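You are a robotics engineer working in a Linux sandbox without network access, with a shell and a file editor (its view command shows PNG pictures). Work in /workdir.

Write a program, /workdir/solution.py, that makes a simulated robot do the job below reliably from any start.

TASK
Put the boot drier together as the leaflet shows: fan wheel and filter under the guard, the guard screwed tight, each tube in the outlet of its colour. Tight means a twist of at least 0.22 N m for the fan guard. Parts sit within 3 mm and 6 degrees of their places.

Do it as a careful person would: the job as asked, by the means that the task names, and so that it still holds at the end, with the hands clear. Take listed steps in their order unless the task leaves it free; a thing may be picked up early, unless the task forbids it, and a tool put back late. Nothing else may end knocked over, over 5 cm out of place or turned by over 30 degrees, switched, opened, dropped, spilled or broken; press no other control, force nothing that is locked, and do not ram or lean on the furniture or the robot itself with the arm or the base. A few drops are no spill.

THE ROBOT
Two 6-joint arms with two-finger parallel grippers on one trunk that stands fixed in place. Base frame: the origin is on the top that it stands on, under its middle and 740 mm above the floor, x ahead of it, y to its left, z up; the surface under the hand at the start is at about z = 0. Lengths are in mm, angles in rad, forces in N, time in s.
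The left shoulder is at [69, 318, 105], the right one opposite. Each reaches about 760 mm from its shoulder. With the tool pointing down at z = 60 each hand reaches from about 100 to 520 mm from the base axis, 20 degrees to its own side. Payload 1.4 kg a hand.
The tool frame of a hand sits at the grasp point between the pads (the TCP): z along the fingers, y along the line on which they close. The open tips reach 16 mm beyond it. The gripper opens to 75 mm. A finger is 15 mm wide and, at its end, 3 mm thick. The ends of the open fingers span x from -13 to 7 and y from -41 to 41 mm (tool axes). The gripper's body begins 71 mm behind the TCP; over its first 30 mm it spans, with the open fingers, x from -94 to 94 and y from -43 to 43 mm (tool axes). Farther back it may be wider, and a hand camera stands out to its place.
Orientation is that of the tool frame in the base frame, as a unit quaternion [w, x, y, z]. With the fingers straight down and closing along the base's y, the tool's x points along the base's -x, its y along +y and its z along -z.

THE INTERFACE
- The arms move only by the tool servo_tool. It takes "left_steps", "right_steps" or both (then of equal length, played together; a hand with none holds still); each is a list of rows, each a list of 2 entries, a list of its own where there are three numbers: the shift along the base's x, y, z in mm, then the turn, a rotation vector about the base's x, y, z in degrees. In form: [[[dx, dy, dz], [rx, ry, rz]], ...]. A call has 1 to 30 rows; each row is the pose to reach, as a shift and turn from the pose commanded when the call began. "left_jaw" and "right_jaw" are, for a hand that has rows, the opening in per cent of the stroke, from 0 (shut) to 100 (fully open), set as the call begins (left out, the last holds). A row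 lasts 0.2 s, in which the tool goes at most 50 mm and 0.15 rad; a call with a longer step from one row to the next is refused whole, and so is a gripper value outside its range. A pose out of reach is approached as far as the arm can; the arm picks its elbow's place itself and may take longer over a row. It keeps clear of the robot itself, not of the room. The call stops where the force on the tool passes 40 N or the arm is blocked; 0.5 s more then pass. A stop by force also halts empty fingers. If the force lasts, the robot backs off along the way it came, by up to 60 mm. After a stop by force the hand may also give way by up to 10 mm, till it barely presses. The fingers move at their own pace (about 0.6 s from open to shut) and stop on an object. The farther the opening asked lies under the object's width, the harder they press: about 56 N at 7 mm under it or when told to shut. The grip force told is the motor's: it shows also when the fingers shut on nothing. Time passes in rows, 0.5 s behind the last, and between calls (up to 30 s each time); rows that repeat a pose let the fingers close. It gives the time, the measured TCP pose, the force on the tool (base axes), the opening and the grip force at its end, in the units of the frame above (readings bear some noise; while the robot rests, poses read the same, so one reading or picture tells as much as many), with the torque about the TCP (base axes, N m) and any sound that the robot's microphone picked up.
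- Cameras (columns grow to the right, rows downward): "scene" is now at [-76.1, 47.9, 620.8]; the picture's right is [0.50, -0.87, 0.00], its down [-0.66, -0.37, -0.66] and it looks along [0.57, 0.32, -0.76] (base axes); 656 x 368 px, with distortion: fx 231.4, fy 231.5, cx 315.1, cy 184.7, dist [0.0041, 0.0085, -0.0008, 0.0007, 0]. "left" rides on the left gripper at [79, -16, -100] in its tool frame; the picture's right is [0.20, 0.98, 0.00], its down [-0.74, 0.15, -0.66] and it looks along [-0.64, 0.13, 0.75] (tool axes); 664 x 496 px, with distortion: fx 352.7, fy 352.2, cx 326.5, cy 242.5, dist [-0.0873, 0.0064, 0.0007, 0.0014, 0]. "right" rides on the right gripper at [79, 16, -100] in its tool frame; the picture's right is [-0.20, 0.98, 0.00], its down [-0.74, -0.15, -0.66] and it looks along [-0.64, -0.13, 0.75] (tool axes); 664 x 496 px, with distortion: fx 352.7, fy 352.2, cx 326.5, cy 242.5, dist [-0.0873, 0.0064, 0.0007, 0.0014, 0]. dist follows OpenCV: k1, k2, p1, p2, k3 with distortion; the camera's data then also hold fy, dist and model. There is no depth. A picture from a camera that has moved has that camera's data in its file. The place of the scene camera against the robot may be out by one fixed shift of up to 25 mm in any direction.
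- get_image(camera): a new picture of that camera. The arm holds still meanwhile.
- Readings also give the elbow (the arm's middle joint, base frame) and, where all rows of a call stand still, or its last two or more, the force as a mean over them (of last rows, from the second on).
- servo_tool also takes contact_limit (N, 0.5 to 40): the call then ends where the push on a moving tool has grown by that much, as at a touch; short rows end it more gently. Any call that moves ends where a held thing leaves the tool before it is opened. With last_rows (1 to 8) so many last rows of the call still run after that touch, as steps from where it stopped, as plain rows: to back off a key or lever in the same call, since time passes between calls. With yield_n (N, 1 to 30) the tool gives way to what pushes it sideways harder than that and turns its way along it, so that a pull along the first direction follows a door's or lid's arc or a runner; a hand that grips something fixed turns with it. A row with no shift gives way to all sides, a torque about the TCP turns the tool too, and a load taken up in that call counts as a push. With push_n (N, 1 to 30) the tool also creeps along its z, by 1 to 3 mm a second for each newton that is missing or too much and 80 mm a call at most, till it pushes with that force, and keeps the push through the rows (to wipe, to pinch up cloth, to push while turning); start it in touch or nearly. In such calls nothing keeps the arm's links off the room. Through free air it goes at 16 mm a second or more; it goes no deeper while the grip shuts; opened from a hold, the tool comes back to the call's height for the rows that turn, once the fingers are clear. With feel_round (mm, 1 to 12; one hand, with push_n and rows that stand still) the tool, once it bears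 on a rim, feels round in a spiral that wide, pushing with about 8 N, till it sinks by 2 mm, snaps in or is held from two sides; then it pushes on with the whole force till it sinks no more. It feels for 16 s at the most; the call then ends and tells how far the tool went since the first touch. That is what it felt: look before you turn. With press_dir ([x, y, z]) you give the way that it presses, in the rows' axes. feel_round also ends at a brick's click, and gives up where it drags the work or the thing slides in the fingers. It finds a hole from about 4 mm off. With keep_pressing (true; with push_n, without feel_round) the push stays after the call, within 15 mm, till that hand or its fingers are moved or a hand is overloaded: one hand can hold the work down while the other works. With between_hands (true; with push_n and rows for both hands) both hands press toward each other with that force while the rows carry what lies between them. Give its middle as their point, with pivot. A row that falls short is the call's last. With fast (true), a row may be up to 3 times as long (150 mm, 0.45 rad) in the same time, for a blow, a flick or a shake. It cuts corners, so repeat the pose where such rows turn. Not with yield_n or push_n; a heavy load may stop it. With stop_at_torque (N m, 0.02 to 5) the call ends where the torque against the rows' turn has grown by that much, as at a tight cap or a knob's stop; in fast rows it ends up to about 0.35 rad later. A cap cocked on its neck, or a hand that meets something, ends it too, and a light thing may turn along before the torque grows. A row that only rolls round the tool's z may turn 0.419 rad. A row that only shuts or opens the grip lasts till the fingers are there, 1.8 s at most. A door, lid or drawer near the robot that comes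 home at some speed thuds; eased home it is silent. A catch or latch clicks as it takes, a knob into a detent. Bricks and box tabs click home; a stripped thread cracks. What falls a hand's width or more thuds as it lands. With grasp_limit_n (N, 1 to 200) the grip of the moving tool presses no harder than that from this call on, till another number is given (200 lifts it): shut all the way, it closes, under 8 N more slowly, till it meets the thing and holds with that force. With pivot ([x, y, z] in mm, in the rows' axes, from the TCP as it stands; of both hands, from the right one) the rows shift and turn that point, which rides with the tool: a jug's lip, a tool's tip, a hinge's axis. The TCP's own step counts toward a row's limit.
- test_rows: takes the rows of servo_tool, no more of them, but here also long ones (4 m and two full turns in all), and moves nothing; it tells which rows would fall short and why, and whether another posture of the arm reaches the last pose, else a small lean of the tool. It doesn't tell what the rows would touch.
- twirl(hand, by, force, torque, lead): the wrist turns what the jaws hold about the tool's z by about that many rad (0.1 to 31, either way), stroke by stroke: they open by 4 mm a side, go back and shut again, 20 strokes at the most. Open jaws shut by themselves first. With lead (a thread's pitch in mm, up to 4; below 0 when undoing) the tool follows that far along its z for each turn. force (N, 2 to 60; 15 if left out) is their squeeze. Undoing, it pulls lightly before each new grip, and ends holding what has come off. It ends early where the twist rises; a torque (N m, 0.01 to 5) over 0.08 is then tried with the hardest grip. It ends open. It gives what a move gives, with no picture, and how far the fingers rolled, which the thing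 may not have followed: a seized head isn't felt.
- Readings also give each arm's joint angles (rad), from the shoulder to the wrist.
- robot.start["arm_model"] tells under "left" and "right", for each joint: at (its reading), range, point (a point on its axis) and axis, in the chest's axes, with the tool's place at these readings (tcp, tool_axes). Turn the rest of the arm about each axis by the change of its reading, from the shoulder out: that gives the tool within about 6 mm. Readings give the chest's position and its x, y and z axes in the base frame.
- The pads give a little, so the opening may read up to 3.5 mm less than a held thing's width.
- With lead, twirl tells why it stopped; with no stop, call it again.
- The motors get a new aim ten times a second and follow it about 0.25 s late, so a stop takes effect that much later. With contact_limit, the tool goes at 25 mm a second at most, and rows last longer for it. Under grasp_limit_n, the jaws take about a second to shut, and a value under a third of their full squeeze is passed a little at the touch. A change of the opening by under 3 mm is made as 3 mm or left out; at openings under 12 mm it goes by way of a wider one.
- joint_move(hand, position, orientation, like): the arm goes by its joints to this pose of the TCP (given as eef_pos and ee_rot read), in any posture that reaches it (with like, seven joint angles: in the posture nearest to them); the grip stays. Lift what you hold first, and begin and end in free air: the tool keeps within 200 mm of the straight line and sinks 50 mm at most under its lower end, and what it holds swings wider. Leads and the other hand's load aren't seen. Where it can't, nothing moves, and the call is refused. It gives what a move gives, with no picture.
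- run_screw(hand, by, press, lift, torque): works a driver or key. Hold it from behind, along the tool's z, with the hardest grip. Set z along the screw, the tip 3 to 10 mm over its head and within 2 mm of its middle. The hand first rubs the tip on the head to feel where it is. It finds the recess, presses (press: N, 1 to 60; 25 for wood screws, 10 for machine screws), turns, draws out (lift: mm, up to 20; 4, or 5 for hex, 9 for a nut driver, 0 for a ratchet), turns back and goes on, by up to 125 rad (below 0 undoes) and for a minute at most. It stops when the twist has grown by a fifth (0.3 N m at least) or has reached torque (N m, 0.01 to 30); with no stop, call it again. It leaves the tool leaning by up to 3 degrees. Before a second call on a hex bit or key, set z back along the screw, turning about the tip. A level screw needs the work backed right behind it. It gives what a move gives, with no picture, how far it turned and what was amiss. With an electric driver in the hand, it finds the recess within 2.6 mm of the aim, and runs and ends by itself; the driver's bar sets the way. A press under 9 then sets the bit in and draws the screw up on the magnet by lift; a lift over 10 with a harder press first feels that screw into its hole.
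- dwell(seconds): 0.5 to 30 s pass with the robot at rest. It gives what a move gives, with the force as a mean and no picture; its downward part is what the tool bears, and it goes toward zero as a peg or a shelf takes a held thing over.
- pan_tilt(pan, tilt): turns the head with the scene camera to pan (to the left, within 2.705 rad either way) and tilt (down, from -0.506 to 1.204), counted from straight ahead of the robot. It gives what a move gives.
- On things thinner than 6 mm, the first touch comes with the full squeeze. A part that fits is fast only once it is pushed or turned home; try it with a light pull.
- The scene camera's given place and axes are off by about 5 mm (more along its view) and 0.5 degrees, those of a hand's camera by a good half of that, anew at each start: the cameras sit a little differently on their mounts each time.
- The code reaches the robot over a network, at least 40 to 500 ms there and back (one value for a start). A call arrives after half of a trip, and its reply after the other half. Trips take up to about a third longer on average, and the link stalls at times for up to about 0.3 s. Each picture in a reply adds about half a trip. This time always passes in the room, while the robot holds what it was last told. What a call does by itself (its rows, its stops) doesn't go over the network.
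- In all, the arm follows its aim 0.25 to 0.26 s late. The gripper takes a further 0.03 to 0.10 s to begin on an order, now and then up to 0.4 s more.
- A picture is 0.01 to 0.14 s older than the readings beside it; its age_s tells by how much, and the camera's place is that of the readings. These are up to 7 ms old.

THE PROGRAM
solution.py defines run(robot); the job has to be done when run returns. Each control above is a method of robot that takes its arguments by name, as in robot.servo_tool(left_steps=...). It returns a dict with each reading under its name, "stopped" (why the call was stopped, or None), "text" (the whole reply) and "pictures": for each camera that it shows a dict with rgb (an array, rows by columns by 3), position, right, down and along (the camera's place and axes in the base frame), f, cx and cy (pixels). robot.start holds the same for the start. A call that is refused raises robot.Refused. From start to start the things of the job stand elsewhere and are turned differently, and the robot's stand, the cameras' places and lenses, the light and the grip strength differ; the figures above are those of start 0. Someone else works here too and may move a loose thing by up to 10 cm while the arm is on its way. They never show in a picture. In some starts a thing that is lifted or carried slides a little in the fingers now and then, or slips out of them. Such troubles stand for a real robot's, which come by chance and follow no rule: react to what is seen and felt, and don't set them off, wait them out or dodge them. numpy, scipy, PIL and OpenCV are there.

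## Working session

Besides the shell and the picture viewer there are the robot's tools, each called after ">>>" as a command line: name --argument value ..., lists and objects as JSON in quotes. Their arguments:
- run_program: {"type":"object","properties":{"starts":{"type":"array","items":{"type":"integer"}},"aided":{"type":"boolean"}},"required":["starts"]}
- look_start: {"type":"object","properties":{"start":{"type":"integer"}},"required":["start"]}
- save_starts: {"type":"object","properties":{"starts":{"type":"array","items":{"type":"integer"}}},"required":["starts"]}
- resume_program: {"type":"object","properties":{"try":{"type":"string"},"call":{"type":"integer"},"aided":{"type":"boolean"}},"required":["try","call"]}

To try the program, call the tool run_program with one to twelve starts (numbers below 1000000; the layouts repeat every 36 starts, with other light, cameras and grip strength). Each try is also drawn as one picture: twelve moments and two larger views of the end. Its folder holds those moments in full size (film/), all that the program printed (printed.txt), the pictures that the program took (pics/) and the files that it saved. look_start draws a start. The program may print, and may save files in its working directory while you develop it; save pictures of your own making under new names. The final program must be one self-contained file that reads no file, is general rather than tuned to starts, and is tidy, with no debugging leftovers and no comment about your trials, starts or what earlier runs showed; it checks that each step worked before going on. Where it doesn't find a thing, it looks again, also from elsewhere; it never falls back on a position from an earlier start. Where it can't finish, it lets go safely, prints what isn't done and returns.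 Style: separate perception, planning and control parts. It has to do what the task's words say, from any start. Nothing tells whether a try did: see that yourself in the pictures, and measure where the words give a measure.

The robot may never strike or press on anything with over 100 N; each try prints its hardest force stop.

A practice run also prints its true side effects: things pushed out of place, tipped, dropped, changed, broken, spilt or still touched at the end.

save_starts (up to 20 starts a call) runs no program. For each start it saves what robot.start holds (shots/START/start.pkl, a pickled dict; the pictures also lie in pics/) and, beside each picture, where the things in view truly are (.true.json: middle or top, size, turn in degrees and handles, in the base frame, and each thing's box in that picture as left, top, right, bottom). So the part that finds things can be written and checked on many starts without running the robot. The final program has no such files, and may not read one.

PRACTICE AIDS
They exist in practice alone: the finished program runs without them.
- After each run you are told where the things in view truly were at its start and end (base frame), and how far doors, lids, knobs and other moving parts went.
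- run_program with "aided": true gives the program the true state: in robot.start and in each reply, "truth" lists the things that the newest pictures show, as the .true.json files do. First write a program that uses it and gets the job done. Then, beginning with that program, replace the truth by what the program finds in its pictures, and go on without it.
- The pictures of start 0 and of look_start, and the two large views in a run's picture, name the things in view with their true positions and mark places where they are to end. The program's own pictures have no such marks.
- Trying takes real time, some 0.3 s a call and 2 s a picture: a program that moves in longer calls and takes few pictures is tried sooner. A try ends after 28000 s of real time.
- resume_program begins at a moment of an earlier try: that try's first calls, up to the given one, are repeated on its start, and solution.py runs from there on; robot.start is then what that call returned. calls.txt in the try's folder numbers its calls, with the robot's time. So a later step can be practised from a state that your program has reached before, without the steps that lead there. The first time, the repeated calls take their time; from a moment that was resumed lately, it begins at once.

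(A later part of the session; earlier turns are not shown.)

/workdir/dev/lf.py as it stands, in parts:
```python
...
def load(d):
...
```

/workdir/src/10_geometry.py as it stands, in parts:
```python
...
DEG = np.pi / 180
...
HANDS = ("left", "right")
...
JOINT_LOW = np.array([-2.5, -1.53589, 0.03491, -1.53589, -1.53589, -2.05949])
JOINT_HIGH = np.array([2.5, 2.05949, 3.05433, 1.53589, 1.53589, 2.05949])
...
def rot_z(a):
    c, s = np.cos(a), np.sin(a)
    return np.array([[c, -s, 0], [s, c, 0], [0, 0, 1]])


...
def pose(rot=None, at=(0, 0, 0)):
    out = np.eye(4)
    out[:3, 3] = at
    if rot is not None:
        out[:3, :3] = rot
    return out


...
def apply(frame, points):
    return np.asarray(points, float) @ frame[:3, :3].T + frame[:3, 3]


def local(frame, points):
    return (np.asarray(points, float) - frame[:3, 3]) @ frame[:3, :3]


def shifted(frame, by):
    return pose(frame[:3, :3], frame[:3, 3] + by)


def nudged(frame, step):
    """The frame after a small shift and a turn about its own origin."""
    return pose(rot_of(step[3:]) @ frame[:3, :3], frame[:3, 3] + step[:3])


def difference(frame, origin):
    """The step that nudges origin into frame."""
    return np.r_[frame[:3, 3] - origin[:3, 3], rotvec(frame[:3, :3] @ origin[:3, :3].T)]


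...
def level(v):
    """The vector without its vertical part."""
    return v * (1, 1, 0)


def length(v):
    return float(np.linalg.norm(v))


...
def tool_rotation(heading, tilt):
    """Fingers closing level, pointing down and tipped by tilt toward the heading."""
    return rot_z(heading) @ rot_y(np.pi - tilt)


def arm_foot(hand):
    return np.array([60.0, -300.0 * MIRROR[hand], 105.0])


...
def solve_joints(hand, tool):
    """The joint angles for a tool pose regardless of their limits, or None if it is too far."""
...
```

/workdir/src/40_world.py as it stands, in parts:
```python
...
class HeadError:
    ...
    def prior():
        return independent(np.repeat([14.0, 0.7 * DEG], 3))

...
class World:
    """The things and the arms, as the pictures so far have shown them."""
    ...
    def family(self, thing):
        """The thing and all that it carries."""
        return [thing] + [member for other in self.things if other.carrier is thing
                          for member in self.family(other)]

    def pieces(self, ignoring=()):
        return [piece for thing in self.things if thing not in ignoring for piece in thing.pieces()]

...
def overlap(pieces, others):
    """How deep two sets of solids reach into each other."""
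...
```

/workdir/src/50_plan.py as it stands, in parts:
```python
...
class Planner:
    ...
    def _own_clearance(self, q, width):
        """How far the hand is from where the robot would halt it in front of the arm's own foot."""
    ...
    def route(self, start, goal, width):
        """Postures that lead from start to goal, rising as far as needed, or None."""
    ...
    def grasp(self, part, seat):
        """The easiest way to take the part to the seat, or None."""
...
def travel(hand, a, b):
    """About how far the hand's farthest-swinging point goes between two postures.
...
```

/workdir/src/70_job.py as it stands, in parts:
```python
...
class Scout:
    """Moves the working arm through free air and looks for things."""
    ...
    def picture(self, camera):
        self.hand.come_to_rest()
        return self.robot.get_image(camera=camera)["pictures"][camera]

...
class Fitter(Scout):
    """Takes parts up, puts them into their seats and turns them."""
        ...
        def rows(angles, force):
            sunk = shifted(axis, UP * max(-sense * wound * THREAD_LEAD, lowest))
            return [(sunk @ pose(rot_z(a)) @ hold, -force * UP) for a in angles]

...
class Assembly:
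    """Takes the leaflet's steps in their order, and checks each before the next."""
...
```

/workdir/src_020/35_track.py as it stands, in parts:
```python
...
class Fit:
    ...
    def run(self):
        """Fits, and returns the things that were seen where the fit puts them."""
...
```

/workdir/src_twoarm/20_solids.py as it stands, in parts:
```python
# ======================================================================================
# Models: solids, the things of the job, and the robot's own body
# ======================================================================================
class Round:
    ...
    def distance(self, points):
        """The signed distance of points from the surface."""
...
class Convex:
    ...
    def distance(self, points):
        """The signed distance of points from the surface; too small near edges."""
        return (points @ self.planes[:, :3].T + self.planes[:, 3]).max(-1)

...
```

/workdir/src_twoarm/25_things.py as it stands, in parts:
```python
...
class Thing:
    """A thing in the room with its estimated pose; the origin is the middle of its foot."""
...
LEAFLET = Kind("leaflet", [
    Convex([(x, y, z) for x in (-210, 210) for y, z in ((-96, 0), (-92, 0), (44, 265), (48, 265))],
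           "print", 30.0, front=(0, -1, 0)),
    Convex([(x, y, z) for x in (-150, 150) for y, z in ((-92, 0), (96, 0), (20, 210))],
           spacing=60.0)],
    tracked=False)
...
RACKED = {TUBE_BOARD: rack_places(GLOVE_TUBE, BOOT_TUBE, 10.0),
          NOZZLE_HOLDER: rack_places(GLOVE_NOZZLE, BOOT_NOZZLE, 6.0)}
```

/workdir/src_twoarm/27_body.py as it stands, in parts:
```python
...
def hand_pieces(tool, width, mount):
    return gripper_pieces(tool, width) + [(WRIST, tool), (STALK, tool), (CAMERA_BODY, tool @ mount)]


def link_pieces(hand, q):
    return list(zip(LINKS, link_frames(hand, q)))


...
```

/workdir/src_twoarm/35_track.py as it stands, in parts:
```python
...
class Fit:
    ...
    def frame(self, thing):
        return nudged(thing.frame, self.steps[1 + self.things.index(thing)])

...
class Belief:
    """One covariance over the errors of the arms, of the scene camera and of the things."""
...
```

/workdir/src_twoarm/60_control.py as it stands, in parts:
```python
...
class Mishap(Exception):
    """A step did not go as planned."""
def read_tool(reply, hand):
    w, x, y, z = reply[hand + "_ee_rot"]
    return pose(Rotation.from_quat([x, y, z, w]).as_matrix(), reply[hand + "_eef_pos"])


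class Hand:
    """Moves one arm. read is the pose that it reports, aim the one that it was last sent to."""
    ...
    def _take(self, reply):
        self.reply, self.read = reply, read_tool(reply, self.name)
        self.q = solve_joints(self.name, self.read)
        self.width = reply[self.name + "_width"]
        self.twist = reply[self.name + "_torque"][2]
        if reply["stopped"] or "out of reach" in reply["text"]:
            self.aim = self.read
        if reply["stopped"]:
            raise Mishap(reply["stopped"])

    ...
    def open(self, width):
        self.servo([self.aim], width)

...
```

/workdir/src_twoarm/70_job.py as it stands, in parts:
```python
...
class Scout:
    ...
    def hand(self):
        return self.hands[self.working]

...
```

```bash
cd /workdir; cat src/25_things.py; cat dev/lf.py; cat dev/plan13.py; cat dev/why.py; cat dev/ed.py; cat dev/sum.sh
```

```text
class Kind:
    """A kind of thing: its solids, each with its offset, and how it can be held.

    grips lists, the best first: the height of the grip on the axis, the width there, and how
    far beyond the TCP the pads take it. tilts is the range of the fingers' angle to the axis.
    A tracked kind is fitted to the hand camera's pictures; an upright one is only sought so.
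    """

    def __init__(self, name, solids, grips=(), tilts=(-20, 90), tracked=True, upright=False):
        self.name, self.grips, self.tilts = name, grips, tilts
        self.tracked, self.upright = tracked, upright
        pairs = [solid if isinstance(solid, tuple) else (solid, (0, 0)) for solid in solids]
        self.pieces = [(solid, np.array([*at, 0.0])) for solid, at in pairs]
        self.colour = self.pieces[0][0].colour
        self.skin = np.vstack([solid.skin + at for solid, at in self.pieces])
        self.height = self.skin[:, 2].max()
        radii = np.hypot(self.skin[:, 0], self.skin[:, 1])
        self.radius, self.waist = radii.max(), self.skin[radii > radii.max() - 1, 2].mean()
        self.extent = np.hypot(self.radius, self.height / 2)

    def rests(self):
        """The poses in which a round part can lie still on a level surface."""
        corners = np.vstack([solid.corners for solid, _ in self.pieces])
        half = np.c_[np.hypot(corners[:, 0], corners[:, 1]), corners[:, 2]]
        hull = ConvexHull(np.vstack([half, half * [-1, 1]]).round(2))
        rests = []
        for (a, b), (r, z, offset) in zip(hull.points[hull.simplices], hull.equations):
            share = ([0, self.height / 2] - a) @ (b - a) / length(b - a) ** 2
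            if r > -1e-6 and 0 < share < 1 and length(b - a) > 6:
                rests.append(pose(rot_y(np.pi - np.arctan2(r, z)), -offset * UP))
        return [pose()] if self.upright else rests

    @property
    def props(self):
        """The poses in which it can lean against something."""
        slant = 42 * DEG
        return [] if self.upright else [pose(rot_y(slant), UP * self.radius * np.sin(slant))]


class Thing:
    """A thing in the room with its estimated pose; the origin is the middle of its foot."""

    def __init__(self, kind, frame, carrier=None):
        self.kind, self.frame, self.carrier = kind, frame, carrier

    @property
    def foot(self):
        return self.frame[:3, 3]

    @property
    def axis(self):
        return self.frame[:3, 2]

    @property
    def middle(self):
        return self.foot + self.axis * self.kind.height / 2

    @property
    def root(self):
        """What stands on the table and carries this thing, or the thing itself."""
        return self.carrier.root if self.carrier else self

    def nudge(self, step):
        self.frame = nudged(self.frame, step)

    def pieces(self, frame=None):
        frame = self.frame if frame is None else frame
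        return [(solid, frame @ pose(at=at)) for solid, at in self.kind.pieces]


def fan_blades():
    blade = box_corners((6, 21.5), (-5.1, 5.1), (-0.7, 0.7)) @ rot_x(42 * DEG).T + UP * 5.3
    return [Convex(blade @ rot_z(k * np.pi / 3).T, "orange", 4.0) for k in range(6)]


DECK = 45.0
THREAD_LEAD, GUARD_LOOSE, GUARD_TIGHT = 2.0 / (2 * np.pi), 67.3, 61.5
WELL_AT, WELL_TOP, SHAFT_TOP = (0.0, 0.9), 70.0, 62.0
SOCKETS_AT, SOCKET_TOP = ((-108.2, -32.6), (108.2, -32.6)), 56.6
BOOT_OUTLETS_AT = ((-77.5, 27.0), (77.5, 27.0))
GLOVE_OUTLETS_AT, OUTLET_TOP = ((-140.8, 27.0), (140.8, 27.0)), 64.0

BASE = Kind("blower base", [
    Convex(box_corners((-169.6, 169.6), (-59.5, 59.5), (0, DECK), 2.3), "dark"),
    (sleeve(24.0, 26.4, DECK, WELL_TOP), WELL_AT),
    (Round([(0, DECK), (2.2, DECK), (2.2, SHAFT_TOP), (0, SHAFT_TOP)]), WELL_AT),
    *[(sleeve(12.4, 15.4, DECK, SOCKET_TOP), at) for at in SOCKETS_AT],
    *[(sleeve(15.6, 19.05, DECK, OUTLET_TOP, "blue"), at) for at in BOOT_OUTLETS_AT],
    *[(sleeve(15.6, 19.05, DECK, OUTLET_TOP, "yellow"), at) for at in GLOVE_OUTLETS_AT]])
WHEEL = Kind("fan wheel", [
    Round([(3.2, 0), (7, 0), (7, 20), (3.2, 20)], "orange", [(3.2, 20)], [3]), *fan_blades()],
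    [(16.5, 14, 11)], (10, 30))
FILTER = Kind("air filter", [
    Round([(0, 0), (22.6, 0), (22.6, 4), (26, 4), (26, 11.4), (25.4, 12), (19, 12), (0, 12)],
          "green", [(19.05, 12.2)], [0, 6])],
    [(9.5, 52, 11.5)], (-10, 20))
GUARD = Kind("fan guard", [
    Round([(26.8, 0), (29.9, 0), (29.9, 15.5), (29.1, 18.5), (0, 18.5), (0, 16), (26.8, 16)],
          "dark", [(26.8, 18.6)])],
    [(11.5, 60, 7)], (0, 10), upright=True)
POT = Kind("charcoal pot", [
    Round([(0, 0), (11, 0), (12, 1), (12, 29), (11, 30), (9, 30), (0, 30)], "red", [(9, 30)], [5])],
    [(24, 24, 7)], (-20, 60))
BOOT_TUBE = Kind("boot tube", [sleeve(12.1, 14.9, 0, 100, "blue")],
                 [(65, 29.8, 4), (78, 29.8, 5), (90, 29.8, 8), (85, 29.8, 11)])
GLOVE_TUBE = Kind("glove tube", [sleeve(12.1, 14.9, 0, 70, "yellow")],
                  [(50, 29.8, 4), (62, 29.8, 8), (63, 29.8, 11)])
BOOT_NOZZLE = Kind("boot nozzle", [
    Round([(0, 0), (11.6, 0), (11.6, 16), (16.1, 16), (16.1, 28), (24, 36.2), (24, 50),
           (17.2, 58.9), (7.6, 61.8), (0, 61.8)],
          "white", [(24.2, z) for z in (40, 42, 45, 47)], [0, 2, 3, 4, 5])],
    [(44, 48, 6), (46, 48, 10.5)])
GLOVE_NOZZLE = Kind("glove nozzle", [
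    Round([(0, 0), (11.6, 0), (11.6, 16), (16.1, 16), (15.8, 31), (7, 67.8), (3.9, 71), (0, 71)],
          "grey", [(16.2, z) for z in (20, 22, 25, 27)], [0, 2, 3])],
    [(27, 32, 8), (36, 32, 7), (46, 28, 7)])
TUBE_BOARD = Kind("tube board", [
    Convex(box_corners((-65, 65), (-70, 70), (0, 10)), "wood"),
    *[(Round([(0, 10), (11, 10), (11, 21), (0, 21)]), at)
      for at in itertools.product((-35, 35), (-40, 40))]], tracked=False)
NOZZLE_HOLDER = Kind("nozzle holder", [Convex(box_corners((-65, 65), (-70, 70), (0, 22)), "wood")],
                     tracked=False)
LEAFLET = Kind("leaflet", [
    Convex([(x, y, z) for x in (-210, 210) for y, z in ((-96, 0), (-92, 0), (44, 265), (48, 265))],
           "print", 30.0, front=(0, -1, 0)),
    Convex([(x, y, z) for x in (-150, 150) for y, z in ((-92, 0), (96, 0), (20, 210))],
           spacing=60.0)],
    tracked=False)


def rack_places(glove_kind, boot_kind, height):
    return [(kind, np.array([x, y, height]))
            for kind, y in ((glove_kind, -40), (boot_kind, 40)) for x in (-35, 35)]


RACKED = {TUBE_BOARD: rack_places(GLOVE_TUBE, BOOT_TUBE, 10.0),
          NOZZLE_HOLDER: rack_places(GLOVE_NOZZLE, BOOT_NOZZLE, 6.0)}

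"""Cache of merged first overviews with the truth, for tests of the survey."""
from lib import *
import lib,os,re;lib.note=lambda *a:None
class R: pass
def pic(f): return dict(json.load(open(f[:-4]+'.json')),rgb=cv2.imread(f)[...,::-1].copy())
num=lambda f:int(f.split('/')[-1].split('_')[0])
def truths():
    if os.path.exists('/tmp/T.pkl'): return pickle.load(open('/tmp/T.pkl','rb'))
    T={s:{} for s in range(36)}
    for s in range(36):
        for f in glob.glob(f'../shots/{s}/pics/*.true.json'):
            for t in json.load(open(f))['things']: T[s].setdefault(t['name'],t)
    for d in sorted(glob.glob('../runs/0[23]?_start*/log.pkl')):
        s=int(d.split('start')[1].split('/')[0])%36
        if '/032_' in d or '/033_' in d or '/022_' in d: continue
        for _,_,r in pickle.load(open(d,'rb'))[:20]:
            for t in r.get('truth',[]): T[s].setdefault(t['name'],t)
    pickle.dump(T,open('/tmp/T.pkl','wb'));return T
def runs():
    seen={}
    for d in sorted(glob.glob('../runs/0[2-9]?_start*')):
        st=int(d.split('start')[1]);P=sorted(glob.glob(d+'/pics/*scene.png'),key=num)
        if len(P)>=3 and num(P[2])<10 and d[8:11] not in('022','032','033'): seen[st]=d
    return seen
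def load(d):
    st=int(d.split('start')[1]);r=R()
    r.start=dict(pickle.load(open(d+'/log.pkl','rb'))[0][2]) if os.path.exists(d+'/log.pkl') else pickle.load(open(f'../shots/{st}/start.pkl','rb'))
    r.start['pictures']={c:pic(f'{d}/pics/000_{c}.png') for c in('scene','left','right')}
    A=Assembly(r);F=A.fitter;w=A.world;views=[F.first_view];h=F.hand.name
    inward=MIRROR[h];qs=sorted((np.r_[bearing(h,F.middle)-inward*.8,F.DRAWN_IN],np.r_[inward*1.1,F.LEANING_OUT]),key=lambda q:abs(q[0]-F.hand.q[0]))
    log=pickle.load(open(d+'/log.pkl','rb')) if os.path.exists(d+'/log.pkl') else None
    for f,q in zip(sorted(glob.glob(d+'/pics/*scene.png'),key=num)[1:3],qs):
        w.postures[h]=solve_joints(h,read_tool([r for n,_,r in log[:[k for k,e in enumerate(log) if e[0]=='get_image'][len(views)-1]] if h+'_ee_rot' in r][-1],h)) if log else q
        views.insert(0,w.scene_view(pic(f)))
    return w,merged(views)
def true_frame(w,T,name):
    t=T[name];sh=w.base.foot[:2]-T['blower base']['centre'][:2]
    return pose(rot_z(t['yaw']*DEG),(*(t['centre'][:2]+sh),0))
if __name__=='__main__':
    T=truths();RU=runs();ims=[]
    for st in (eval(sys.argv[1]) if sys.argv[1][0]=='[' else sorted(RU,key=lambda s:s%36)[int(sys.argv[1])::2]):
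        try: w,v=load(RU[st])
        except FileNotFoundError: continue
        cov=v.covered.copy();w.survey(v);t=T[st%36]
        if 'leaflet' not in t or 'blower base' not in t: print(st,'no truth');continue
        tf=true_frame(w,t,'leaflet');L=w.all_of(LEAFLET)
        if not L: print(st%36,st,'NOT FOUND');f=tf
        else:
            f=L[0].frame;e=local(tf,f[:3,3]);a=rotvec(f[:3,:3]@tf[:3,:3].T)[2]/DEG
            v.covered=cov;v.cover_things([w.base]);m=Pattern(LEAFLET).merit(v,np.array([f,tf]))
            print(f'{st%36} {st}: {e[0]:.0f} {e[1]:.0f} {a:.0f} m{m[0]:.2f}/{m[1]:.2f}',*[k.name for k in w.unfound()])
        if sys.argv[1][0]=='[':
            im=v.smooth.astype(np.uint8).copy();lk=np.dstack([v.likeness('print')*255]*3).astype(np.uint8);lk[v.covered>0]=(lk[v.covered>0]*.5+(0,0,100)).astype(np.uint8)
            for I in(im,lk):
                for fr,c in((tf,(0,255,0)),(f,(255,0,255))):
                    cv2.polylines(I,[cv2.convexHull(v.project(apply(fr,LEAFLET.pieces[0][0].corners)).astype(np.int32))],True,c,1)
            ims+=[im,lk]
    if ims: sheet(ims,2)
from lib import *
class R: pass
def note(*a): pass
import lib;lib.note=note
s=int(sys.argv[1])
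for seed in eval(sys.argv[2]):
    r=R();r.start=pickle.load(open(f'../shots/{s}/start.pkl','rb'))
    A=Assembly(r);w=A.world;arm=w.arms[A.fitter.hand.name]
    if seed: arm.errors=np.random.default_rng(s+seed).multivariate_normal(np.zeros(30),A.fitter.hand.arm.prior())
    w.survey(w.scene_view(r.start['pictures']['scene']))
    tr=[t for f in glob.glob(f'../shots/{s}/pics/*.true.json') for t in json.load(open(f))['things']]
    g=[t for t in tr if t['name']=='air filter'][0];sh=np.r_[g['centre'][:2]-w.all_of(FILTER)[0].foot[:2],0]
    for t in w.things:
        t.frame=shifted(t.frame,sh)
        if t.kind is not LEAFLET: w.seen_closely.add(t)
    h=A.fitter.hand.name;P=Planner(w,h);base=w.base;P.LEAST_ELBOW=0.4
    out=[]
    for kind,at in((GLOVE_TUBE,GLOVE_OUTLETS_AT[0]),(BOOT_TUBE,BOOT_OUTLETS_AT[0])):
        for p in sorted(w.all_of(kind),key=lambda p:length(p.foot-arm_foot(h))):
            g=P.grasp(p,Seat(kind,base,at,65,64,45,8*DEG))
            out.append(f"{length((p.foot-arm_foot(h))[:2]):.0f}:"+(f"{np.arctan2(g.in_part[2,0]*-1,-g.in_part[2,2])/DEG:.0f}/{g.cost:.1f}/q{arm.joints(g.tool)[2]:.2f},{arm.joints(shifted(g.tool,24*UP))[2]:.2f}" if g else 'NONE'))
            w.things.remove(p)
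    print(seed,(arm.errors[:6]/DEG).round(1),*out)
def why(P,q,width=75.0):
    """what limits the clearance"""
    tool=P.arm.tool(q);pcs=hand_pieces(tool,width,P.arm.mount)+link_pieces(P.hand,q)[1:]
    names='palm tip tip root root wrist stalk camera upper fore wristlink'.split();best=[]
    for nm,(s,f) in zip(names,pcs):
        pts=apply(f,s.cloud);best.append((pts[:,2].min(),nm,'table'))
        for t in [*P.world.things,*P.world.lost]:
            best.append((min(o.distance(local(g,pts)).min() for o,g in t.pieces())-P.world.doubt(t),nm,t.kind.name))
        best.append((min(o.distance(local(g,pts)).min() for o,g in P.world.arm_pieces(HANDS[1-HANDS.index(P.hand)]))-20,nm,'other arm'))
        best.append((min(o.distance(pts).min() for o in MOUNTINGS)-5,nm,'mount'))
    best.append((4*P._own_clearance(q,width),'own',''))
    d,a,b=min(best);return f'{d:.1f} {a}/{b}'
def sub(f,a,b,n=1):
    f='/workdir/'+(f if '/' in f else 'src/'+f)
    s=open(f).read(); assert a in s,(f,a); open(f,'w').write(s.replace(a,b,n))
def between(f,a,b,new):
    f='/workdir/'+(f if '/' in f else 'src/'+f)
    s=open(f).read();i=s.index(a);j=s.index(b,i) if b else len(s);open(f,'w').write(s[:i]+new+s[j:])
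#!/bin/bash
# sum.sh RUN starts... : one line per part that had anything odd (ALL=1: all)
r=$1;shift
for s in "$@"; do echo "#### $s"; grep -E "^(==|  [a-zA-Z]|!!|cpu|    unfound \['|    freer|    held False|[A-Za-z]*Error|[0-9]+ pic)" /workdir/runs/${r}_start$s/notes.txt | grep -v "entry\|range" | cut -c1-170 | tr -s ' ' | sed 's/\[ /[/g;s/ T\[[^ ]* [^ ]* \([^]]*\)\]/ T\1/' | awk '/^[0-9]+ pic/{n=$1;next} /^==/{printf "\n@%s",n} /^!!|freer|held F/{printf "@%s",n} {printf "%s;",$0}' | if [ -z "$ALL" ]; then grep -E "bearings|USE|regr|!!|STIR|freer|held F|wound|Error|recheck|UNCH"; else cat; fi; done
```

```bash
cd /workdir; cat dev/hook.py; cat build.py; cat dev/plan_t.py; sed -n 95,162p src/10_geometry.py
```

```text
# ---------------------------------------------------------------- development hook
import pickle as _pickle, traceback as _tb, time as _time
np.set_printoptions(suppress=True, linewidth=200, precision=1)
_NOTES = []
def note(*a):
    _NOTES.append(" ".join(f"{x:.2f}" if isinstance(x, float) else str(x) for x in a))
def _short(t): return "".join(w[:2] for w in t.kind.name.split())
class _Rec:
    def __init__(s, robot): s._r = robot; s.start = robot.start; s.Refused = robot.Refused; s.log = [("start", {}, s._strip(robot.start))]
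    def _strip(s, r):
        r = dict(r); r["pictures"] = {c: {k: v for k, v in p.items() if k != "rgb"} for c, p in (r.get("pictures") or {}).items()}; return r
    def __getattr__(s, name):
        def call(**kw):
            try: r = getattr(s._r, name)(**kw)
            except s.Refused as e:
                s.log.append((name, kw, {"refused": str(e)})); note(len(s.log) - 1, name, "REFUSED", e); raise
            s.log.append((name, kw, s._strip(r))); n = len(s.log) - 1
            if name == "get_image": note(n, "pic", kw["camera"]); return r
            if name in ("test_rows", "dwell"): return r
            h = kw.get("hand") or ("left" if "left_steps" in kw else "right")
            rows = kw.get(h + "_steps")
            known = ("t:", "stops so far", "chest", "head pan", "left joints allow", "right joints allow") + tuple(a + b for a in ("left_", "right_") for b in ("eef", "ee_", "contact", "mean f", "torque", "width", "grip_f", "joint", "elbow"))
            extra = " / ".join(l for l in r["text"].split("\n") if l.strip() and not l.startswith(known))
            note(n, name[:5], f"{len(rows)}r {np.array(rows[-1][0])}" if rows else "", {k: (round(v, 2) if isinstance(v, float) else v) for k, v in kw.items() if k not in (h + "_steps", "hand", "press_dir")} or "",
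                 "t", r.get("t"), "p", r.get(h + "_eef_pos"), "F", r.get(h + "_contact_force"), "Tz", (r.get(h + "_torque") or [0, 0, 0])[2], "w", r.get(h + "_width"), "g", r.get(h + "_grip_force"), extra[:400])
            return r
        return call
_observe, _measure, _survey = World.observe, World.measure_load, World.survey
_SHOTS = []
def _o(s, view, hand, *a, **k):
    seen = _observe(s, view, hand, *a, **k)
    if seen is None: return None
    f = view.fit
    note("    cam", f.steps[0, :3], f.steps[0, 3:] / DEG, " ".join(f"{_short(t)}:{f.certainty(t):.1f}" + (f"{f.steps[1 + i, :3]}" if length(f.steps[1 + i, :3]) > 1.5 else "") for i, t in enumerate(f.things)))
    if _KEEP:
        held = s.load.thing.pieces(s.arms[hand].tool(s.postures[hand]) @ s.load.in_tool) if s.load else []
        _SHOTS.append((len(_REC.log) - 1, view, [p for t in s.things for p in t.pieces()] + held))
    return seen
def _m(s, view, hand, *a, **k):
    before = s.load.in_tool; ok = _measure(s, view, hand, *a, **k); d = difference(s.load.in_tool, before)
    note("    held", ok, d[:3], d[3:] / DEG); return ok
def _s(s, view):
    _survey(s, view); note("    unfound", [k.name for k in s.unfound()])
World.observe, World.measure_load, World.survey = _o, _m, _s
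def _true(job, seat):
    T = [t for t in _REC.log[-1][2].get("truth", []) if t["name"] == seat.kind.name]
    if not T: return ""
    want = apply(seat.frame(seat.home), UP * seat.kind.height / 2)
    t = min(T, key=lambda t: length(t["centre"] - want))
    return f"T{np.array(t['centre'] - want)} {t['tilt']}"
def _errors(job):
    T = {(t["name"], tuple(t["centre"])): t for _, _, r in _REC.log for t in r.get("truth", [])}.values()
    out, shift = [], None
    for th in job.world.things:
        c = [t for t in T if t["name"] == th.kind.name]
        if c and not th.carrier:
            t = min(c, key=lambda t: length(t["centre"][:2] - th.foot[:2])); e = th.foot[:2] - t["centre"][:2]
            if shift is None: shift = e; out.append(f"shift{e}")
            a = (np.arctan2(th.frame[1, 0], th.frame[0, 0]) / DEG - t["yaw"] + 180) % 360 - 180
            if length(e - shift) > 5 or th.kind.radius > 50: out.append(f"{_short(th)}{(e - shift).round()}" + (f"{a:.0f}" if th.kind.radius > 50 else ""))
    return " ".join(out)
_init = Mishap.__init__
def _mi(s, *a): _init(s, *a); note("!! MISHAP", *a)
Mishap.__init__ = _mi
_ainit = Assembly.__init__
def _asi(s, r):
    global _JOB
    _JOB = s; _ainit(s, r)
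Assembly.__init__ = _asi
_run, _KEEP, _REC = run, False, None
def run(robot):
    global _REC
    _REC = _Rec(robot); t0 = _time.process_time()
    try: _run(_REC)
    except Exception: note(_tb.format_exc()); print(_tb.format_exc().splitlines()[-1][-100:])
    finally:
        note("cpu", _time.process_time() - t0)
        print("calls", len(_REC.log), "mishaps", dict(__import__("collections").Counter(n[14:60] for n in _NOTES if n.startswith("!!"))))
        if not _KEEP:
            _pickle.dump((_JOB.fitter.hand.name, _JOB.fitter.hand.arm.errors), open("errors.pkl", "wb"))
            _pickle.dump(_REC.log, open("log.pkl", "wb")); open("notes.txt", "w").write("\n".join(_NOTES) + "\n")
import glob,sys
src=''.join(open(f).read() for f in sorted(glob.glob('/workdir/src/[1-8]*.py')))
if 'final' in sys.argv: src=''.join(l for l in src.splitlines(True) if '# DEV' not in l)
else:
    for f in sys.argv[1:]: src+='\n'+open(f).read()
    src+=open('/workdir/dev/hook.py').read()
import re;src=re.sub(r'\n{4,}','\n\n\n',src)
compile(src,'solution.py','exec');open('/workdir/solution.py','w').write(src);print(len(src.splitlines()),'lines')
from lib import *
class R: pass
def note(*a): pass
import lib;lib.note=note
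for s in eval(sys.argv[1]):
    t0=time.time();r=R();r.start=pickle.load(open(f'../shots/{s}/start.pkl','rb'))
    A=Assembly(r);w=A.world;w.arms[A.fitter.hand.name].errors=np.random.default_rng(s+int(sys.argv[2])).multivariate_normal(np.zeros(30),A.fitter.hand.arm.prior());w.survey(w.scene_view(r.start['pictures']['scene']))
    tr=[t for f in glob.glob(f'../shots/{s}/pics/*.true.json') for t in json.load(open(f))['things']]
    g=[t for t in tr if t['name']=='air filter'][0];sh=np.r_[g['centre'][:2]-w.all_of(FILTER)[0].foot[:2],0]
    for t in w.things:
        t.frame=shifted(t.frame,sh)
        if t.kind is not LEAFLET: w.seen_closely.add(t)
    lf=[(w.all_of(LEAFLET)[0].foot[:2]-t['centre'][:2]).round() for t in tr if t['name']=='leaflet'][:1]
    h=min(HANDS,key=lambda h:length(w.base.foot-arm_foot(h)));P=Planner(w,h);base=w.base
    seats=[Seat(WHEEL, base, WELL_AT, WELL_TOP,SHAFT_TOP, DECK,0),Seat(FILTER, base, WELL_AT, WELL_TOP,WELL_TOP, WELL_TOP - 4,3*DEG),Seat(GUARD, base, WELL_AT, WELL_TOP + 8,WELL_TOP + 8, WELL_TOP - 4,-3*DEG)]+[Seat(POT, base, at, SOCKET_TOP,SOCKET_TOP, DECK,8*DEG) for at in SOCKETS_AT]+[Seat(GLOVE_TUBE, base, at, OUTLET_TOP,OUTLET_TOP, DECK,8*DEG) for at in GLOVE_OUTLETS_AT]+[Seat(BOOT_TUBE, base, at, OUTLET_TOP,OUTLET_TOP, DECK,8*DEG) for at in BOOT_OUTLETS_AT]
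    out=[]
    for seat in seats:
        ps=[p for p in w.all_of(seat.kind) if p not in w.family(base)]
        if not ps: out.append('?');continue
        gs=[g for g in (P.grasp(p,seat) for p in ps) if g]
        if not gs: out.append(seat.kind.name+' NONE');p=ps[0]
        else:
            g=min(gs,key=lambda g:g.cost);p=g.part;pre=P.posture_near(backed_off(g.tool,40))
            w.things.remove(p);e=P.entry(seat,Load(p,inverse(g.in_part),g.width));w.things.append(p)
            flag=('' if pre is not None and P.clearance(pre,opening_for(g.width))>0 else '!')+('E' if e is None else 'c' if e.cant!=seat.cant else '')
            if g.cost>3 or flag: out.append(f"{seat.kind.name[:7]}:{np.arctan2(g.in_part[2,0]*-1,-g.in_part[2,2])/DEG:.0f}/{g.cost:.1f}"+flag)
        v0=P.viewpoint(p.middle,220,0,15*DEG,20)
        p.frame,p.carrier=seat.frame(seat.home),seat.host
        if v0 is None: out.append('V0'+seat.kind.name)
        if P.viewpoint(p.middle,185,0,5*DEG,12) is None: out.append('V1'+seat.kind.name)
        if seat.kind in(GLOVE_TUBE,BOOT_TUBE): seats.append(Seat(GLOVE_NOZZLE if seat.kind is GLOVE_TUBE else BOOT_NOZZLE,p,(0,0),seat.kind.height,seat.kind.height,seat.kind.height-16,8*DEG,3))
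    print(s,h[0],f'{time.time()-t0:.0f}s',*lf,' '.join(out))


def length(v):
    return float(np.linalg.norm(v))


def turn_between(a, b):
    """The least rotation that takes direction a to direction b."""
    axis = np.cross(a, b)
    return rot_of(unit(axis) * np.arctan2(length(axis), a @ b))


def lean(frame):
    """The angle between a frame's z axis and the vertical."""
    return float(np.arccos(np.clip(frame[2, 2], -1, 1)))


def lying(frame):
    return abs(frame[2, 2]) < 0.9


def tool_rotation(heading, tilt):
    """Fingers closing level, pointing down and tipped by tilt toward the heading."""
    return rot_z(heading) @ rot_y(np.pi - tilt)


def arm_foot(hand):
    return np.array([60.0, -300.0 * MIRROR[hand], 105.0])


def bearing(hand, point):
    way = point[:2] - arm_foot(hand)[:2]
    return float(np.arctan2(way[1], way[0]))


def link_frames(hand, q):
    """The frames of the six links and of the tool."""
    frames = [pose(rot_z(q[0]), arm_foot(hand))]
    for rot, at in ((rot_y(q[1]), (20, 0, 0)), (rot_y(q[2]), (0, 0, 264)),
                    (rot_y(q[3]), (-60, 0, 245)), (rot_x(q[4]), (0, 0, 74)),
                    (rot_z(q[5]), (0, 0, 0)), (None, WRIST_TO_TCP)):
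        frames.append(frames[-1] @ pose(rot, at))
    return frames


def forward(hand, q):
    return link_frames(hand, q)[-1]


def solve_joints(hand, tool):
    """The joint angles for a tool pose regardless of their limits, or None if it is too far."""
    wrist = apply(tool, -WRIST_TO_TCP) - arm_foot(hand)
    swing = np.arctan2(wrist[1], wrist[0])
    m = rot_z(-swing) @ tool[:3, :3]
    pitch = (np.arctan2(m[0, 2], m[2, 2]) + 1.2) % (2 * np.pi) - 1.2
    out = np.hypot(wrist[0], wrist[1]) - 20 - 74 * np.sin(pitch)
    up = wrist[2] - 74 * np.cos(pitch)
    upper, fore = 264.0, np.hypot(60, 245)
    cosine = (out * out + up * up - upper * upper - fore * fore) / (2 * upper * fore)
    if not -1 < cosine < 1.1:
        return None
    bend = np.arccos(min(cosine, 1))
    shoulder = np.arctan2(out, up) - np.arctan2(fore * np.sin(bend), upper + fore * np.cos(bend))
    elbow = bend + np.arctan2(60, 245)
    return np.array([swing, shoulder, elbow, pitch - shoulder - elbow,
                     np.arcsin(np.clip(-m[1, 2], -1, 1)), np.arctan2(m[1, 0], m[1, 1])])
```

```bash
cd /workdir; grep -h "^cpu" runs/035*/notes.txt | tr '\n' ' '; cat dev/lib.py; sed -n 1,75p src/30_view.py; ls runs/*/errors.pkl | sed 's/.*start//;s/\/.*//' | awk '{print $1%36}' | sort -n | uniq | tr '\n' ' '; ls shots | tr '\n' ' '; python -c "
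import json,glob
for f in glob.glob('shots/8/pics/*scene*.true.json'):
    for t in json.load(open(f))['things']: print(t['name'],t['centre'],t['yaw'])"
```

```text
cpu 63.62 cpu 62.09 cpu 85.67 cpu 70.86 cpu 66.69 cpu 70.73 cpu 75.38 cpu 190.42 cpu 58.12 cpu 80.31 import glob,pickle,json,time,sys
exec(compile(''.join(open(f).read() for f in sorted(glob.glob('/workdir/src/[1-8]*.py'))),'sol','exec'))
from scipy.optimize import least_squares
np.set_printoptions(suppress=True,linewidth=170,precision=2)
def show(view,pixels,box=None,S=440,turn=True,gamma=.7):
    if box is None:
        lo,hi=pixels.min(0),pixels.max(0);c=(lo+hi)/2;h=(hi-lo).max()/2+12
    else: c,h=np.array(box[:2]),box[2]
    k=S/(2*h);M=np.array([[k,0,S/2-k*c[0]],[0,k,S/2-k*c[1]]])
    im=cv2.warpAffine(view.rgb,M,(S,S),flags=cv2.INTER_CUBIC);im=(255*(im/255.)**gamma).astype(np.uint8)
    for u in pixels@M[:,:2].T+M[:,2]: cv2.circle(im,tuple(np.round(u*8).astype(int).tolist()),8,(255,0,255),-1,cv2.LINE_AA,3)
    return im[::-1,::-1].copy() if turn else im
def sheet(ims,cols,f='/workdir/pics/a.png'):
    ims=list(ims)
    while len(ims)%cols: ims.append(ims[0]*0)
    cv2.imwrite(f,np.vstack([np.hstack(ims[i:i+cols]) for i in range(0,len(ims),cols)])[...,::-1])
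# ======================================================================================
# Perception: pictures
# ======================================================================================


# Colours are told by log(red / green), log(blue / green) and log(green), each less the table's.
HUES = {"red": (6, 24, 0.3), "orange": (-36, 20, 0.45), "yellow": (-80, 17, 0.42),
        "green": (-162, 35, 0.2), "blue": (132, 26, 0.42)}
SHADES = {"dark": ((-0.06, 0.12), 0.24, -9.0, -0.5), "grey": ((-0.09, 0.21), 0.15, -0.7, 0.15),
          "white": ((-0.07, 0.15), 0.13, 0.03, 9.0), "wood": ((0.17, -0.25), 0.17, -1.2, 0.1),
          "print": ((-0.07, 0.21), 0.165, -2.0, 9.0)}


def ramp(value, soft):
    return np.clip(0.5 + value / soft, 0, 1)


class View:
    """One picture with its lens; frame is the camera's estimated pose.

    In a shaded view, things may lie in the hand's shadow.
    """

    def __init__(self, picture, shaded=False):
        self.rgb, self.shaded = picture["rgb"], shaded
        self.focal = np.array([picture["f"], picture.get("fy", picture["f"])])
        self.centre = np.array([picture["cx"], picture["cy"]])
        self.distortion = np.array(picture.get("dist", np.zeros(5)), float)
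        u, _, v = np.linalg.svd(np.column_stack([picture[k] for k in ("right", "down", "along")]))
        self.told = self.frame = pose(u @ v, picture["position"])
        self.size = np.array(self.rgb.shape[1::-1])
        self.covered = np.zeros(self.rgb.shape[:2], np.uint8)
        self.smooth = cv2.GaussianBlur(self.rgb.astype(np.float32), (0, 0), 0.7)
        self.linear = cv2.GaussianBlur(128 * (self.rgb / np.float32(128)) ** 2.2, (0, 0), 0.7)
        self.table_colour = np.array([140.0, 125.0, 97.0])
        self._likeness = {}

    def project(self, points, frame=None):
        p = local(self.frame if frame is None else frame, points)
        depth = np.maximum(p[..., 2], 1.0)
        x, y = p[..., 0] / depth, p[..., 1] / depth
        rr = np.minimum(x * x + y * y, 3.0)
        k1, k2, p1, p2, k3 = self.distortion
        gain = 1 + rr * (k1 + rr * (k2 + rr * k3)) + 2 * np.clip(p1 * y + p2 * x, -0.1, 0.1)
        return np.stack([x * gain + p2 * rr, y * gain + p1 * rr], -1) * self.focal + self.centre

    def slopes(self, points, normals, frame):
        """How far the points' pixels move along their normals as the points move along x, y, z."""
        moved = self.project(points[:, None] + 0.05 * np.eye(3), frame)
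        return ((moved - self.project(points, frame)[:, None]) * normals[:, None]).sum(2) / 0.05

    def on_level(self, pixels, height, frame=None):
        """Where the rays through the pixels meet a level plane."""
        frame = self.frame if frame is None else frame
        lens = np.array([[self.focal[0], 0, self.centre[0]], [0, self.focal[1], self.centre[1]],
                         [0, 0, 1]])
        flat = cv2.undistortPoints(np.array(pixels, float).reshape(-1, 1, 2), lens, self.distortion)
        rays = np.c_[flat[:, 0], np.ones(len(flat))] @ frame[:3, :3].T
        return frame[:3, 3] + rays * (height - frame[2, 3]) / rays[:, 2:].clip(max=-1e-3)

    def cover(self, corners, margin):
        """Marks the hull of some points as taken, so that nothing is sought there."""
        pixels = self.project(corners).clip(-5000, 5000).astype(np.int32)
        hull = cv2.convexHull(pixels)
        cv2.fillConvexPoly(self.covered, hull, 1)
        cv2.polylines(self.covered, [hull], True, 1, 2 * margin + 1)

    def cover_things(self, things):
        for thing in things:
            for solid, frame in thing.pieces():
                self.cover(apply(frame, solid.corners), 1)

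    def shows(self, pixels):
        inside = ((pixels > 3) & (pixels < self.size - 4)).all(-1)
        at = np.where(inside[..., None], pixels + 0.5, 0).astype(int)
0 1 2 3 4 5 6 7 8 9 10 11 12 13 14 15 16 17 18 19 20 21 22 23 24 25 27 28 29 31 33 34 35 0 1 10 11 12 13 14 15 16 17 18 19 2 20 21 22 23 24 25 26 27 28 29 3 30 31 32 33 34 35 4 5 6 7 8 9 fan wheel [399.0, 393.0, 10.0] -126.0
air filter [345.0, 326.0, 6.0] -131.0
charcoal pot [486.0, 465.0, 15.0] -138.0
charcoal pot [193.0, 239.0, 15.0] -147.0
glove tube [703.0, 441.0, 45.0] -113.0
glove nozzle [155.0, 74.0, 42.0] -124.0
boot tube [777.0, 410.0, 60.0] -113.0
boot nozzle [221.0, 30.0, 37.0] -124.0
boot tube [750.0, 345.0, 60.0] -113.0
boot nozzle [182.0, -29.0, 37.0] -124.0
glove tube [676.0, 376.0, 45.0] -113.0
glove nozzle [116.0, 16.0, 42.0] -124.0
fan guard [295.0, 257.0, 10.0] -131.0
blower base [431.0, 233.0, 35.0] -135.0
leaflet [539.0, -65.0, 133.0] -149.0
tube board [727.0, 393.0, 11.0] -113.0
```

```bash
cd /workdir/dev; cat > lay.py <<'E'
"""Collects the true start layouts and the fitted arm errors into lay.pkl."""
import glob,json,pickle,numpy as np
L={s:[] for s in range(36)};E={}
def add(s,t):
    same=[u for u in L[s] if u['name']==t['name']]
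    most=1 if t['name'] in('fan wheel','air filter','fan guard','blower base','leaflet','tube board','nozzle holder') else 2
    if len(same)<most and all(np.hypot(*(np.array(u['centre'][:2])-t['centre'][:2]))>25 for u in same): L[s].append({k:t[k] for k in('name','centre','yaw')})
for s in range(36):
    for f in glob.glob(f'../shots/{s}/pics/*.true.json'):
        for t in json.load(open(f))['things']: add(s,t)
for d in sorted(glob.glob('../runs/0[123]?_start*/log.pkl')):
    s=int(d.split('start')[1].split('/')[0])%36
    if d[8:11] in('022','032','033'): continue
    for _,_,r in pickle.load(open(d,'rb'))[:24]:
        for t in r.get('truth',[]): add(s,t)
for d in sorted(glob.glob('../runs/0[23]?_start*/errors.pkl')):
    h,e=pickle.load(open(d,'rb'))
    if len(e)==30 and abs(e).max()>0: E[int(d.split('start')[1].split('/')[0])%36]=(h,e)
pickle.dump((L,E),open('lay.pkl','wb'))
names={t['name'] for s in L for t in L[s]};print(names)
for s in L: print(s,len(L[s]),[n for n in names if n not in [t['name'] for t in L[s]]],s in E,end='; ')
E
python lay.py
```

```text
{'fan guard', 'nozzle holder', 'boot nozzle', 'glove nozzle', 'air filter', 'fan wheel', 'tube board', 'blower base', 'glove tube', 'boot tube', 'leaflet', 'charcoal pot'}
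0 17 [] True; 1 17 [] True; 2 17 [] True; 3 17 [] True; 4 17 [] True; 5 17 [] True; 6 17 [] True; 7 17 [] True; 8 17 [] True; 9 17 [] True; 10 17 [] True; 11 17 [] True; 12 17 [] True; 13 17 [] True; 14 17 [] True; 15 17 [] True; 16 17 [] True; 17 17 [] True; 18 17 [] True; 19 17 [] True; 20 17 [] True; 21 17 [] True; 22 17 [] True; 23 17 [] True; 24 17 [] True; 25 17 [] True; 26 17 [] False; 27 17 [] True; 28 17 [] True; 29 17 [] True; 30 17 [] False; 31 17 [] True; 32 17 [] False; 33 17 [] True; 34 17 [] True; 35 17 [] True; 
```

```bash
cd /workdir/dev; sed -n '/^class Belief/,$p' ../src/35_track.py | grep -n "def "; cat > kinsim.py <<'E'
"""kinsim.py LAYOUTS SEED [JITTER]: the whole job with a perfect arm and perfect perception."""
from lib import *
import lib,collections,traceback
exec(open('why.py').read())
LAY,ERR=pickle.load(open('lay.pkl','rb'))
KINDS={k.name:k for k in World.WANTED}
OUT=[];lib.note=lambda *a:NOTES.append(a);NOTES=[]
Hand.STIFFNESS=np.full(6,1e12)
for n in('enter','loosen'): setattr(Belief,n,lambda *a,**k:None)
lib.find_camera_mount=lambda views,told,width:told
lib.merged=lambda views:None
_View=View;_cache={}
def CheapView(picture,shaded=False):
    k=picture['f']
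    if k not in _cache: _cache[k]=_View(picture,shaded)
    v=copy.copy(_cache[k]);v.covered=np.zeros_like(v.covered)
    if 'frame' in picture: v.told=v.frame=picture['frame']
    return v
lib.View=CheapView
_sv=World.scene_view;_bal=_View.balance
_View.balance=lambda s,p:_bal(s,p) if not s.shaded else None
World.scene_view=lambda s,p:None if 'frame' in p else _sv(s,p)
World.measure_load=lambda *a:True
World.resurvey=lambda *a:None
def survey(w,view):
    if w.things: return
    sh=np.r_[rng.normal(0,9,2),0]
    for kind,fr in TRUE:
        t=Thing(kind,nudged(fr,np.r_[sh+level(rng.normal(0,7 if kind is LEAFLET else 2.5,3)),0,0,rng.normal(0,1.5*DEG)]));t.true=fr;t.sh=sh;w.things.append(t)
        for item,at in RACKED.get(kind,()):
            p=Thing(item,t.frame@pose(at=at),t);p.true=fr@pose(at=at);p.sh=sh;w.things.append(p)
World.survey=survey
def update(b,view,arm,q,expected,others,wary):
    w=A.world
    if expected and not w.seen_closely:
        arm.errors=ERRORS.copy()
        for t in w.things: t.frame=shifted(t.frame,-t.sh)
    for t in expected:
        for u in [t]+(w.family(t.carrier) if t.carrier and t.carrier.kind in RACKED else []):
            if u not in w.seen_closely and u.true is not None: u.frame=u.true
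    return expected
Belief.update=update
_grip=Fitter.grip
def grip(s,grasp): RB.grip=grasp.width-1.5;RB.part=grasp.part;RB.job=grasp.part.kind.name;return _grip(s,grasp)
Fitter.grip=grip
_take=World.take_out
def take(w,p): p.true=None;_take(w,p)
World.take_out=take
_screw=Fitter.screw
def screw(s,seat,*a): RB.seat=seat;return _screw(s,seat,*a)
Fitter.screw=screw
_mi=Mishap.__init__
def mi(s,*a):
    _mi(s,*a);OUT.append('!!'+RB.job+':'+a[0][:40])
    if 'stop' in sys.argv: raise KeyboardInterrupt
Mishap.__init__=mi
_follow=Hand.follow
def follow(s,route,width=None):
    RB.free=True;n=sum(travel(s.name,a,b) for a,b in zip(route,route[1:]))
    if n>1500: OUT.append(f'long route {RB.job} {n:.0f}')
    try: _follow(s,route,width)
    finally: RB.free=False
Hand.follow=follow
_face=Scout.face
def face(s,*a,**k):
    ok=_face(s,*a,**k)
    if not ok: OUT.append('noview '+RB.job)
    return ok
Scout.face=face
class Robot:
    class Refused(Exception): pass
    def __init__(s,start):
        s.start=start;s.r={k:v for k,v in start.items() if k!='pictures'};s.cmd={h:read_tool(start,h) for h in HANDS}
        s.seat=s.part=None;s.job='start';s.free=False;s.worst={};s.rows=0
    def dwell(s,**k): return s.r
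    def get_image(s,camera):
        return {'pictures':{camera:dict(s.start['pictures'][camera],frame=s.cmd[camera]@A.world.arms[camera].told_mount if camera!='scene' else None)}}
    def servo_tool(s,**k):
        h='left' if 'left_steps' in k else 'right';c0=last=s.cmd[h];rows=[nudged(c0,np.r_[a,np.array(b)*DEG]) for a,b in k[h+'_steps']]
        for row in rows:
            d=difference(row,last);last=row
            if length(d[:3])>50 or length(d[3:])>.15 or len(rows)>30: raise s.Refused('row too long')
        s.r=r=dict(s.r,stopped=None,text='')
        if h+'_jaw' in k: r[h+'_width']=k[h+'_jaw']*.75 or s.grip
        P=A.fitter.planner;w=A.world
        for row in rows:
            q=solve_joints(h,row);s.rows+=1
            if q is None or (q<JOINT_LOW-.01).any() or (q>JOINT_HIGH+.01).any(): r['text']='out of reach';OUT.append('reach '+s.job);break
            if P._own_clearance(q,r[h+'_width'])<-1: r['stopped']='own body';break
            s.cmd[h]=row
            if s.free or row is rows[-1]:
                tool=P.arm.tool(q,ERRORS);pcs=hand_pieces(tool,r[h+'_width'],P.arm.mount)+link_pieces(h,q)[1:]
                pts=np.vstack([apply(f,so.cloud) for so,f in pcs]+([apply(tool@w.load.in_tool,w.load.thing.kind.skin[::3])] if w.load and s.free else []))
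                for t in w.things:
                    if t is s.part and not s.free: continue
                    for so,f in t.pieces(t.true):
                        near=np.linalg.norm(pts-apply(f,so.middle),axis=1)<so.extent+3
                        if near.any():
                            d=so.distance(local(f,pts[near])).min();key=(s.job,t.kind.name,'free' if s.free else 'work')
                            if d<(2.5 if s.free else 0): s.worst[key]=min(s.worst.get(key,9),d)
        x,y,z,ww=Rotation.from_matrix(s.cmd[h][:3,:3]).as_quat()
        r[h+'_ee_rot']=[ww,x,y,z];r[h+'_eef_pos']=s.cmd[h][:3,3].tolist();r[h+'_torque']=[0,0,.6 if s.seat and s.seat.wound>3 else 0]
        return r
def sim(s,seed,jit):
    global rng,TRUE,ERRORS,A,RB
    rng=np.random.default_rng([s,seed]);OUT.clear();NOTES.clear();t0=time.time()
    while True:
        TRUE=[];common=level(rng.normal(0,jit,3))
        for t in sorted((t for t in LAY[s] if t['name'] in KINDS),key=lambda t:World.WANTED.index(KINDS[t['name']])):
            TRUE.append((KINDS[t['name']],pose(rot_z((t['yaw']+rng.normal(0,jit/4))*DEG),np.r_[t['centre'][:2],0]+common+level(rng.normal(0,jit/2,3)))))
        T=[Thing(*x) for x in TRUE]
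        if not jit or all(overlap(a.pieces()[:1],b.pieces()[:1])<=0 for a,b in itertools.combinations(T,2)): break
    RB=Robot(pickle.load(open(f'../shots/{s}/start.pkl','rb')));_cache.clear();A=Assembly(RB);arm=A.fitter.hand.arm
    ERRORS=rng.multivariate_normal(np.zeros(30),arm.prior())
    if s in ERR and ERR[s][0]==arm.hand and not jit: ERRORS=ERR[s][1]+.15*ERRORS
    ahead=pose(tool_rotation(0,0),arm_foot(arm.hand)+(280,0,-35));ERRORS[18:21]-=arm.tool(solve_joints(arm.hand,ahead),ERRORS)[:3,3]-ahead[:3,3]+rng.normal(0,3,3)
    try: A.run()
    except Exception: print(traceback.format_exc()[-600:])
    except KeyboardInterrupt: pass
    for n in NOTES:
        if n[0]=='==' and n[3]>4: OUT.append(f'{n[1]} cost {n[3]:.1f}')
        if 'UNCH' in n[0] or 'regr' in n[0]: OUT.append(n[0].strip())
    print(s,arm.hand[0],f'{time.time()-t0:.0f}s',RB.rows,'; '.join(k+(f' x{n}' if n>1 else '') for k,n in collections.Counter(OUT).items()),*(f'[{"/".join(k)} {d:.1f}]' for k,d in RB.worst.items()),flush=True)
if __name__=='__main__':
    for s in eval(sys.argv[1]): sim(s,int(sys.argv[2]),float(sys.argv[3]) if len(sys.argv)>3 else 0)
E
export OMP_NUM_THREADS=1 OPENBLAS_NUM_THREADS=1; (python kinsim.py "[8,34,0]" 0 & python kinsim.py "[18,13,25]" 0; wait)
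```

```text
4:    def __init__(self):
7:    def enter(self, item, prior, source=None, slopes=None):
19:    def loosen(self, things, spreads):
26:    def update(self, view, arm, q, things, others, wary):
58:    def _forget_leftover(self, arm, q):
67:def independent(spreads):
72:def carried_along(lever):
79:def find_camera_mount(views, told_mount, width):
83:    def contour(mount):
Traceback (most recent call last):
  File "/workdir/dev/kinsim.py", line 117, in sim
    try: A.run()
         ~~~~~^^
  File "sol", line 2487, in run
  File "sol", line 2454, in assemble
  File "sol", line 2386, in persist
  File "sol", line 2095, in get_bearings
NameError: name '_errors' is not defined

18 l 5s 100 noview start
Traceback (most recent call last):
  File "/workdir/dev/kinsim.py", line 117, in sim
    try: A.run()
         ~~~~~^^
  File "sol", line 2487, in run
  File "sol", line 2454, in assemble
  File "sol", line 2386, in persist
  File "sol", line 2095, in get_bearings
NameError: name '_errors' is not defined

8 l 5s 166 
Traceback (most recent call last):
  File "/workdir/dev/kinsim.py", line 117, in sim
    try: A.run()
         ~~~~~^^
  File "sol", line 2487, in run
  File "sol", line 2454, in assemble
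  File "sol", line 2386, in persist
  File "sol", line 2095, in get_bearings
NameError: name '_errors' is not defined

13 l 2s 104 
Traceback (most recent call last):
  File "/workdir/dev/kinsim.py", line 117, in sim
    try: A.run()
         ~~~~~^^
  File "sol", line 2487, in run
  File "sol", line 2454, in assemble
  File "sol", line 2386, in persist
  File "sol", line 2095, in get_bearings
NameError: name '_errors' is not defined

25 r 3s 61 
Traceback (most recent call last):
  File "/workdir/dev/kinsim.py", line 117, in sim
    try: A.run()
         ~~~~~^^
  File "sol", line 2487, in run
  File "sol", line 2454, in assemble
  File "sol", line 2386, in persist
  File "sol", line 2095, in get_bearings
NameError: name '_errors' is not defined

34 r 18s 46 noview start x6
Traceback (most recent call last):
  File "/workdir/dev/kinsim.py", line 117, in sim
    try: A.run()
         ~~~~~^^
  File "sol", line 2487, in run
  File "sol", line 2454, in assemble
  File "sol", line 2386, in persist
  File "sol", line 2095, in get_bearings
NameError: name '_errors' is not defined

0 l 2s 107 
```

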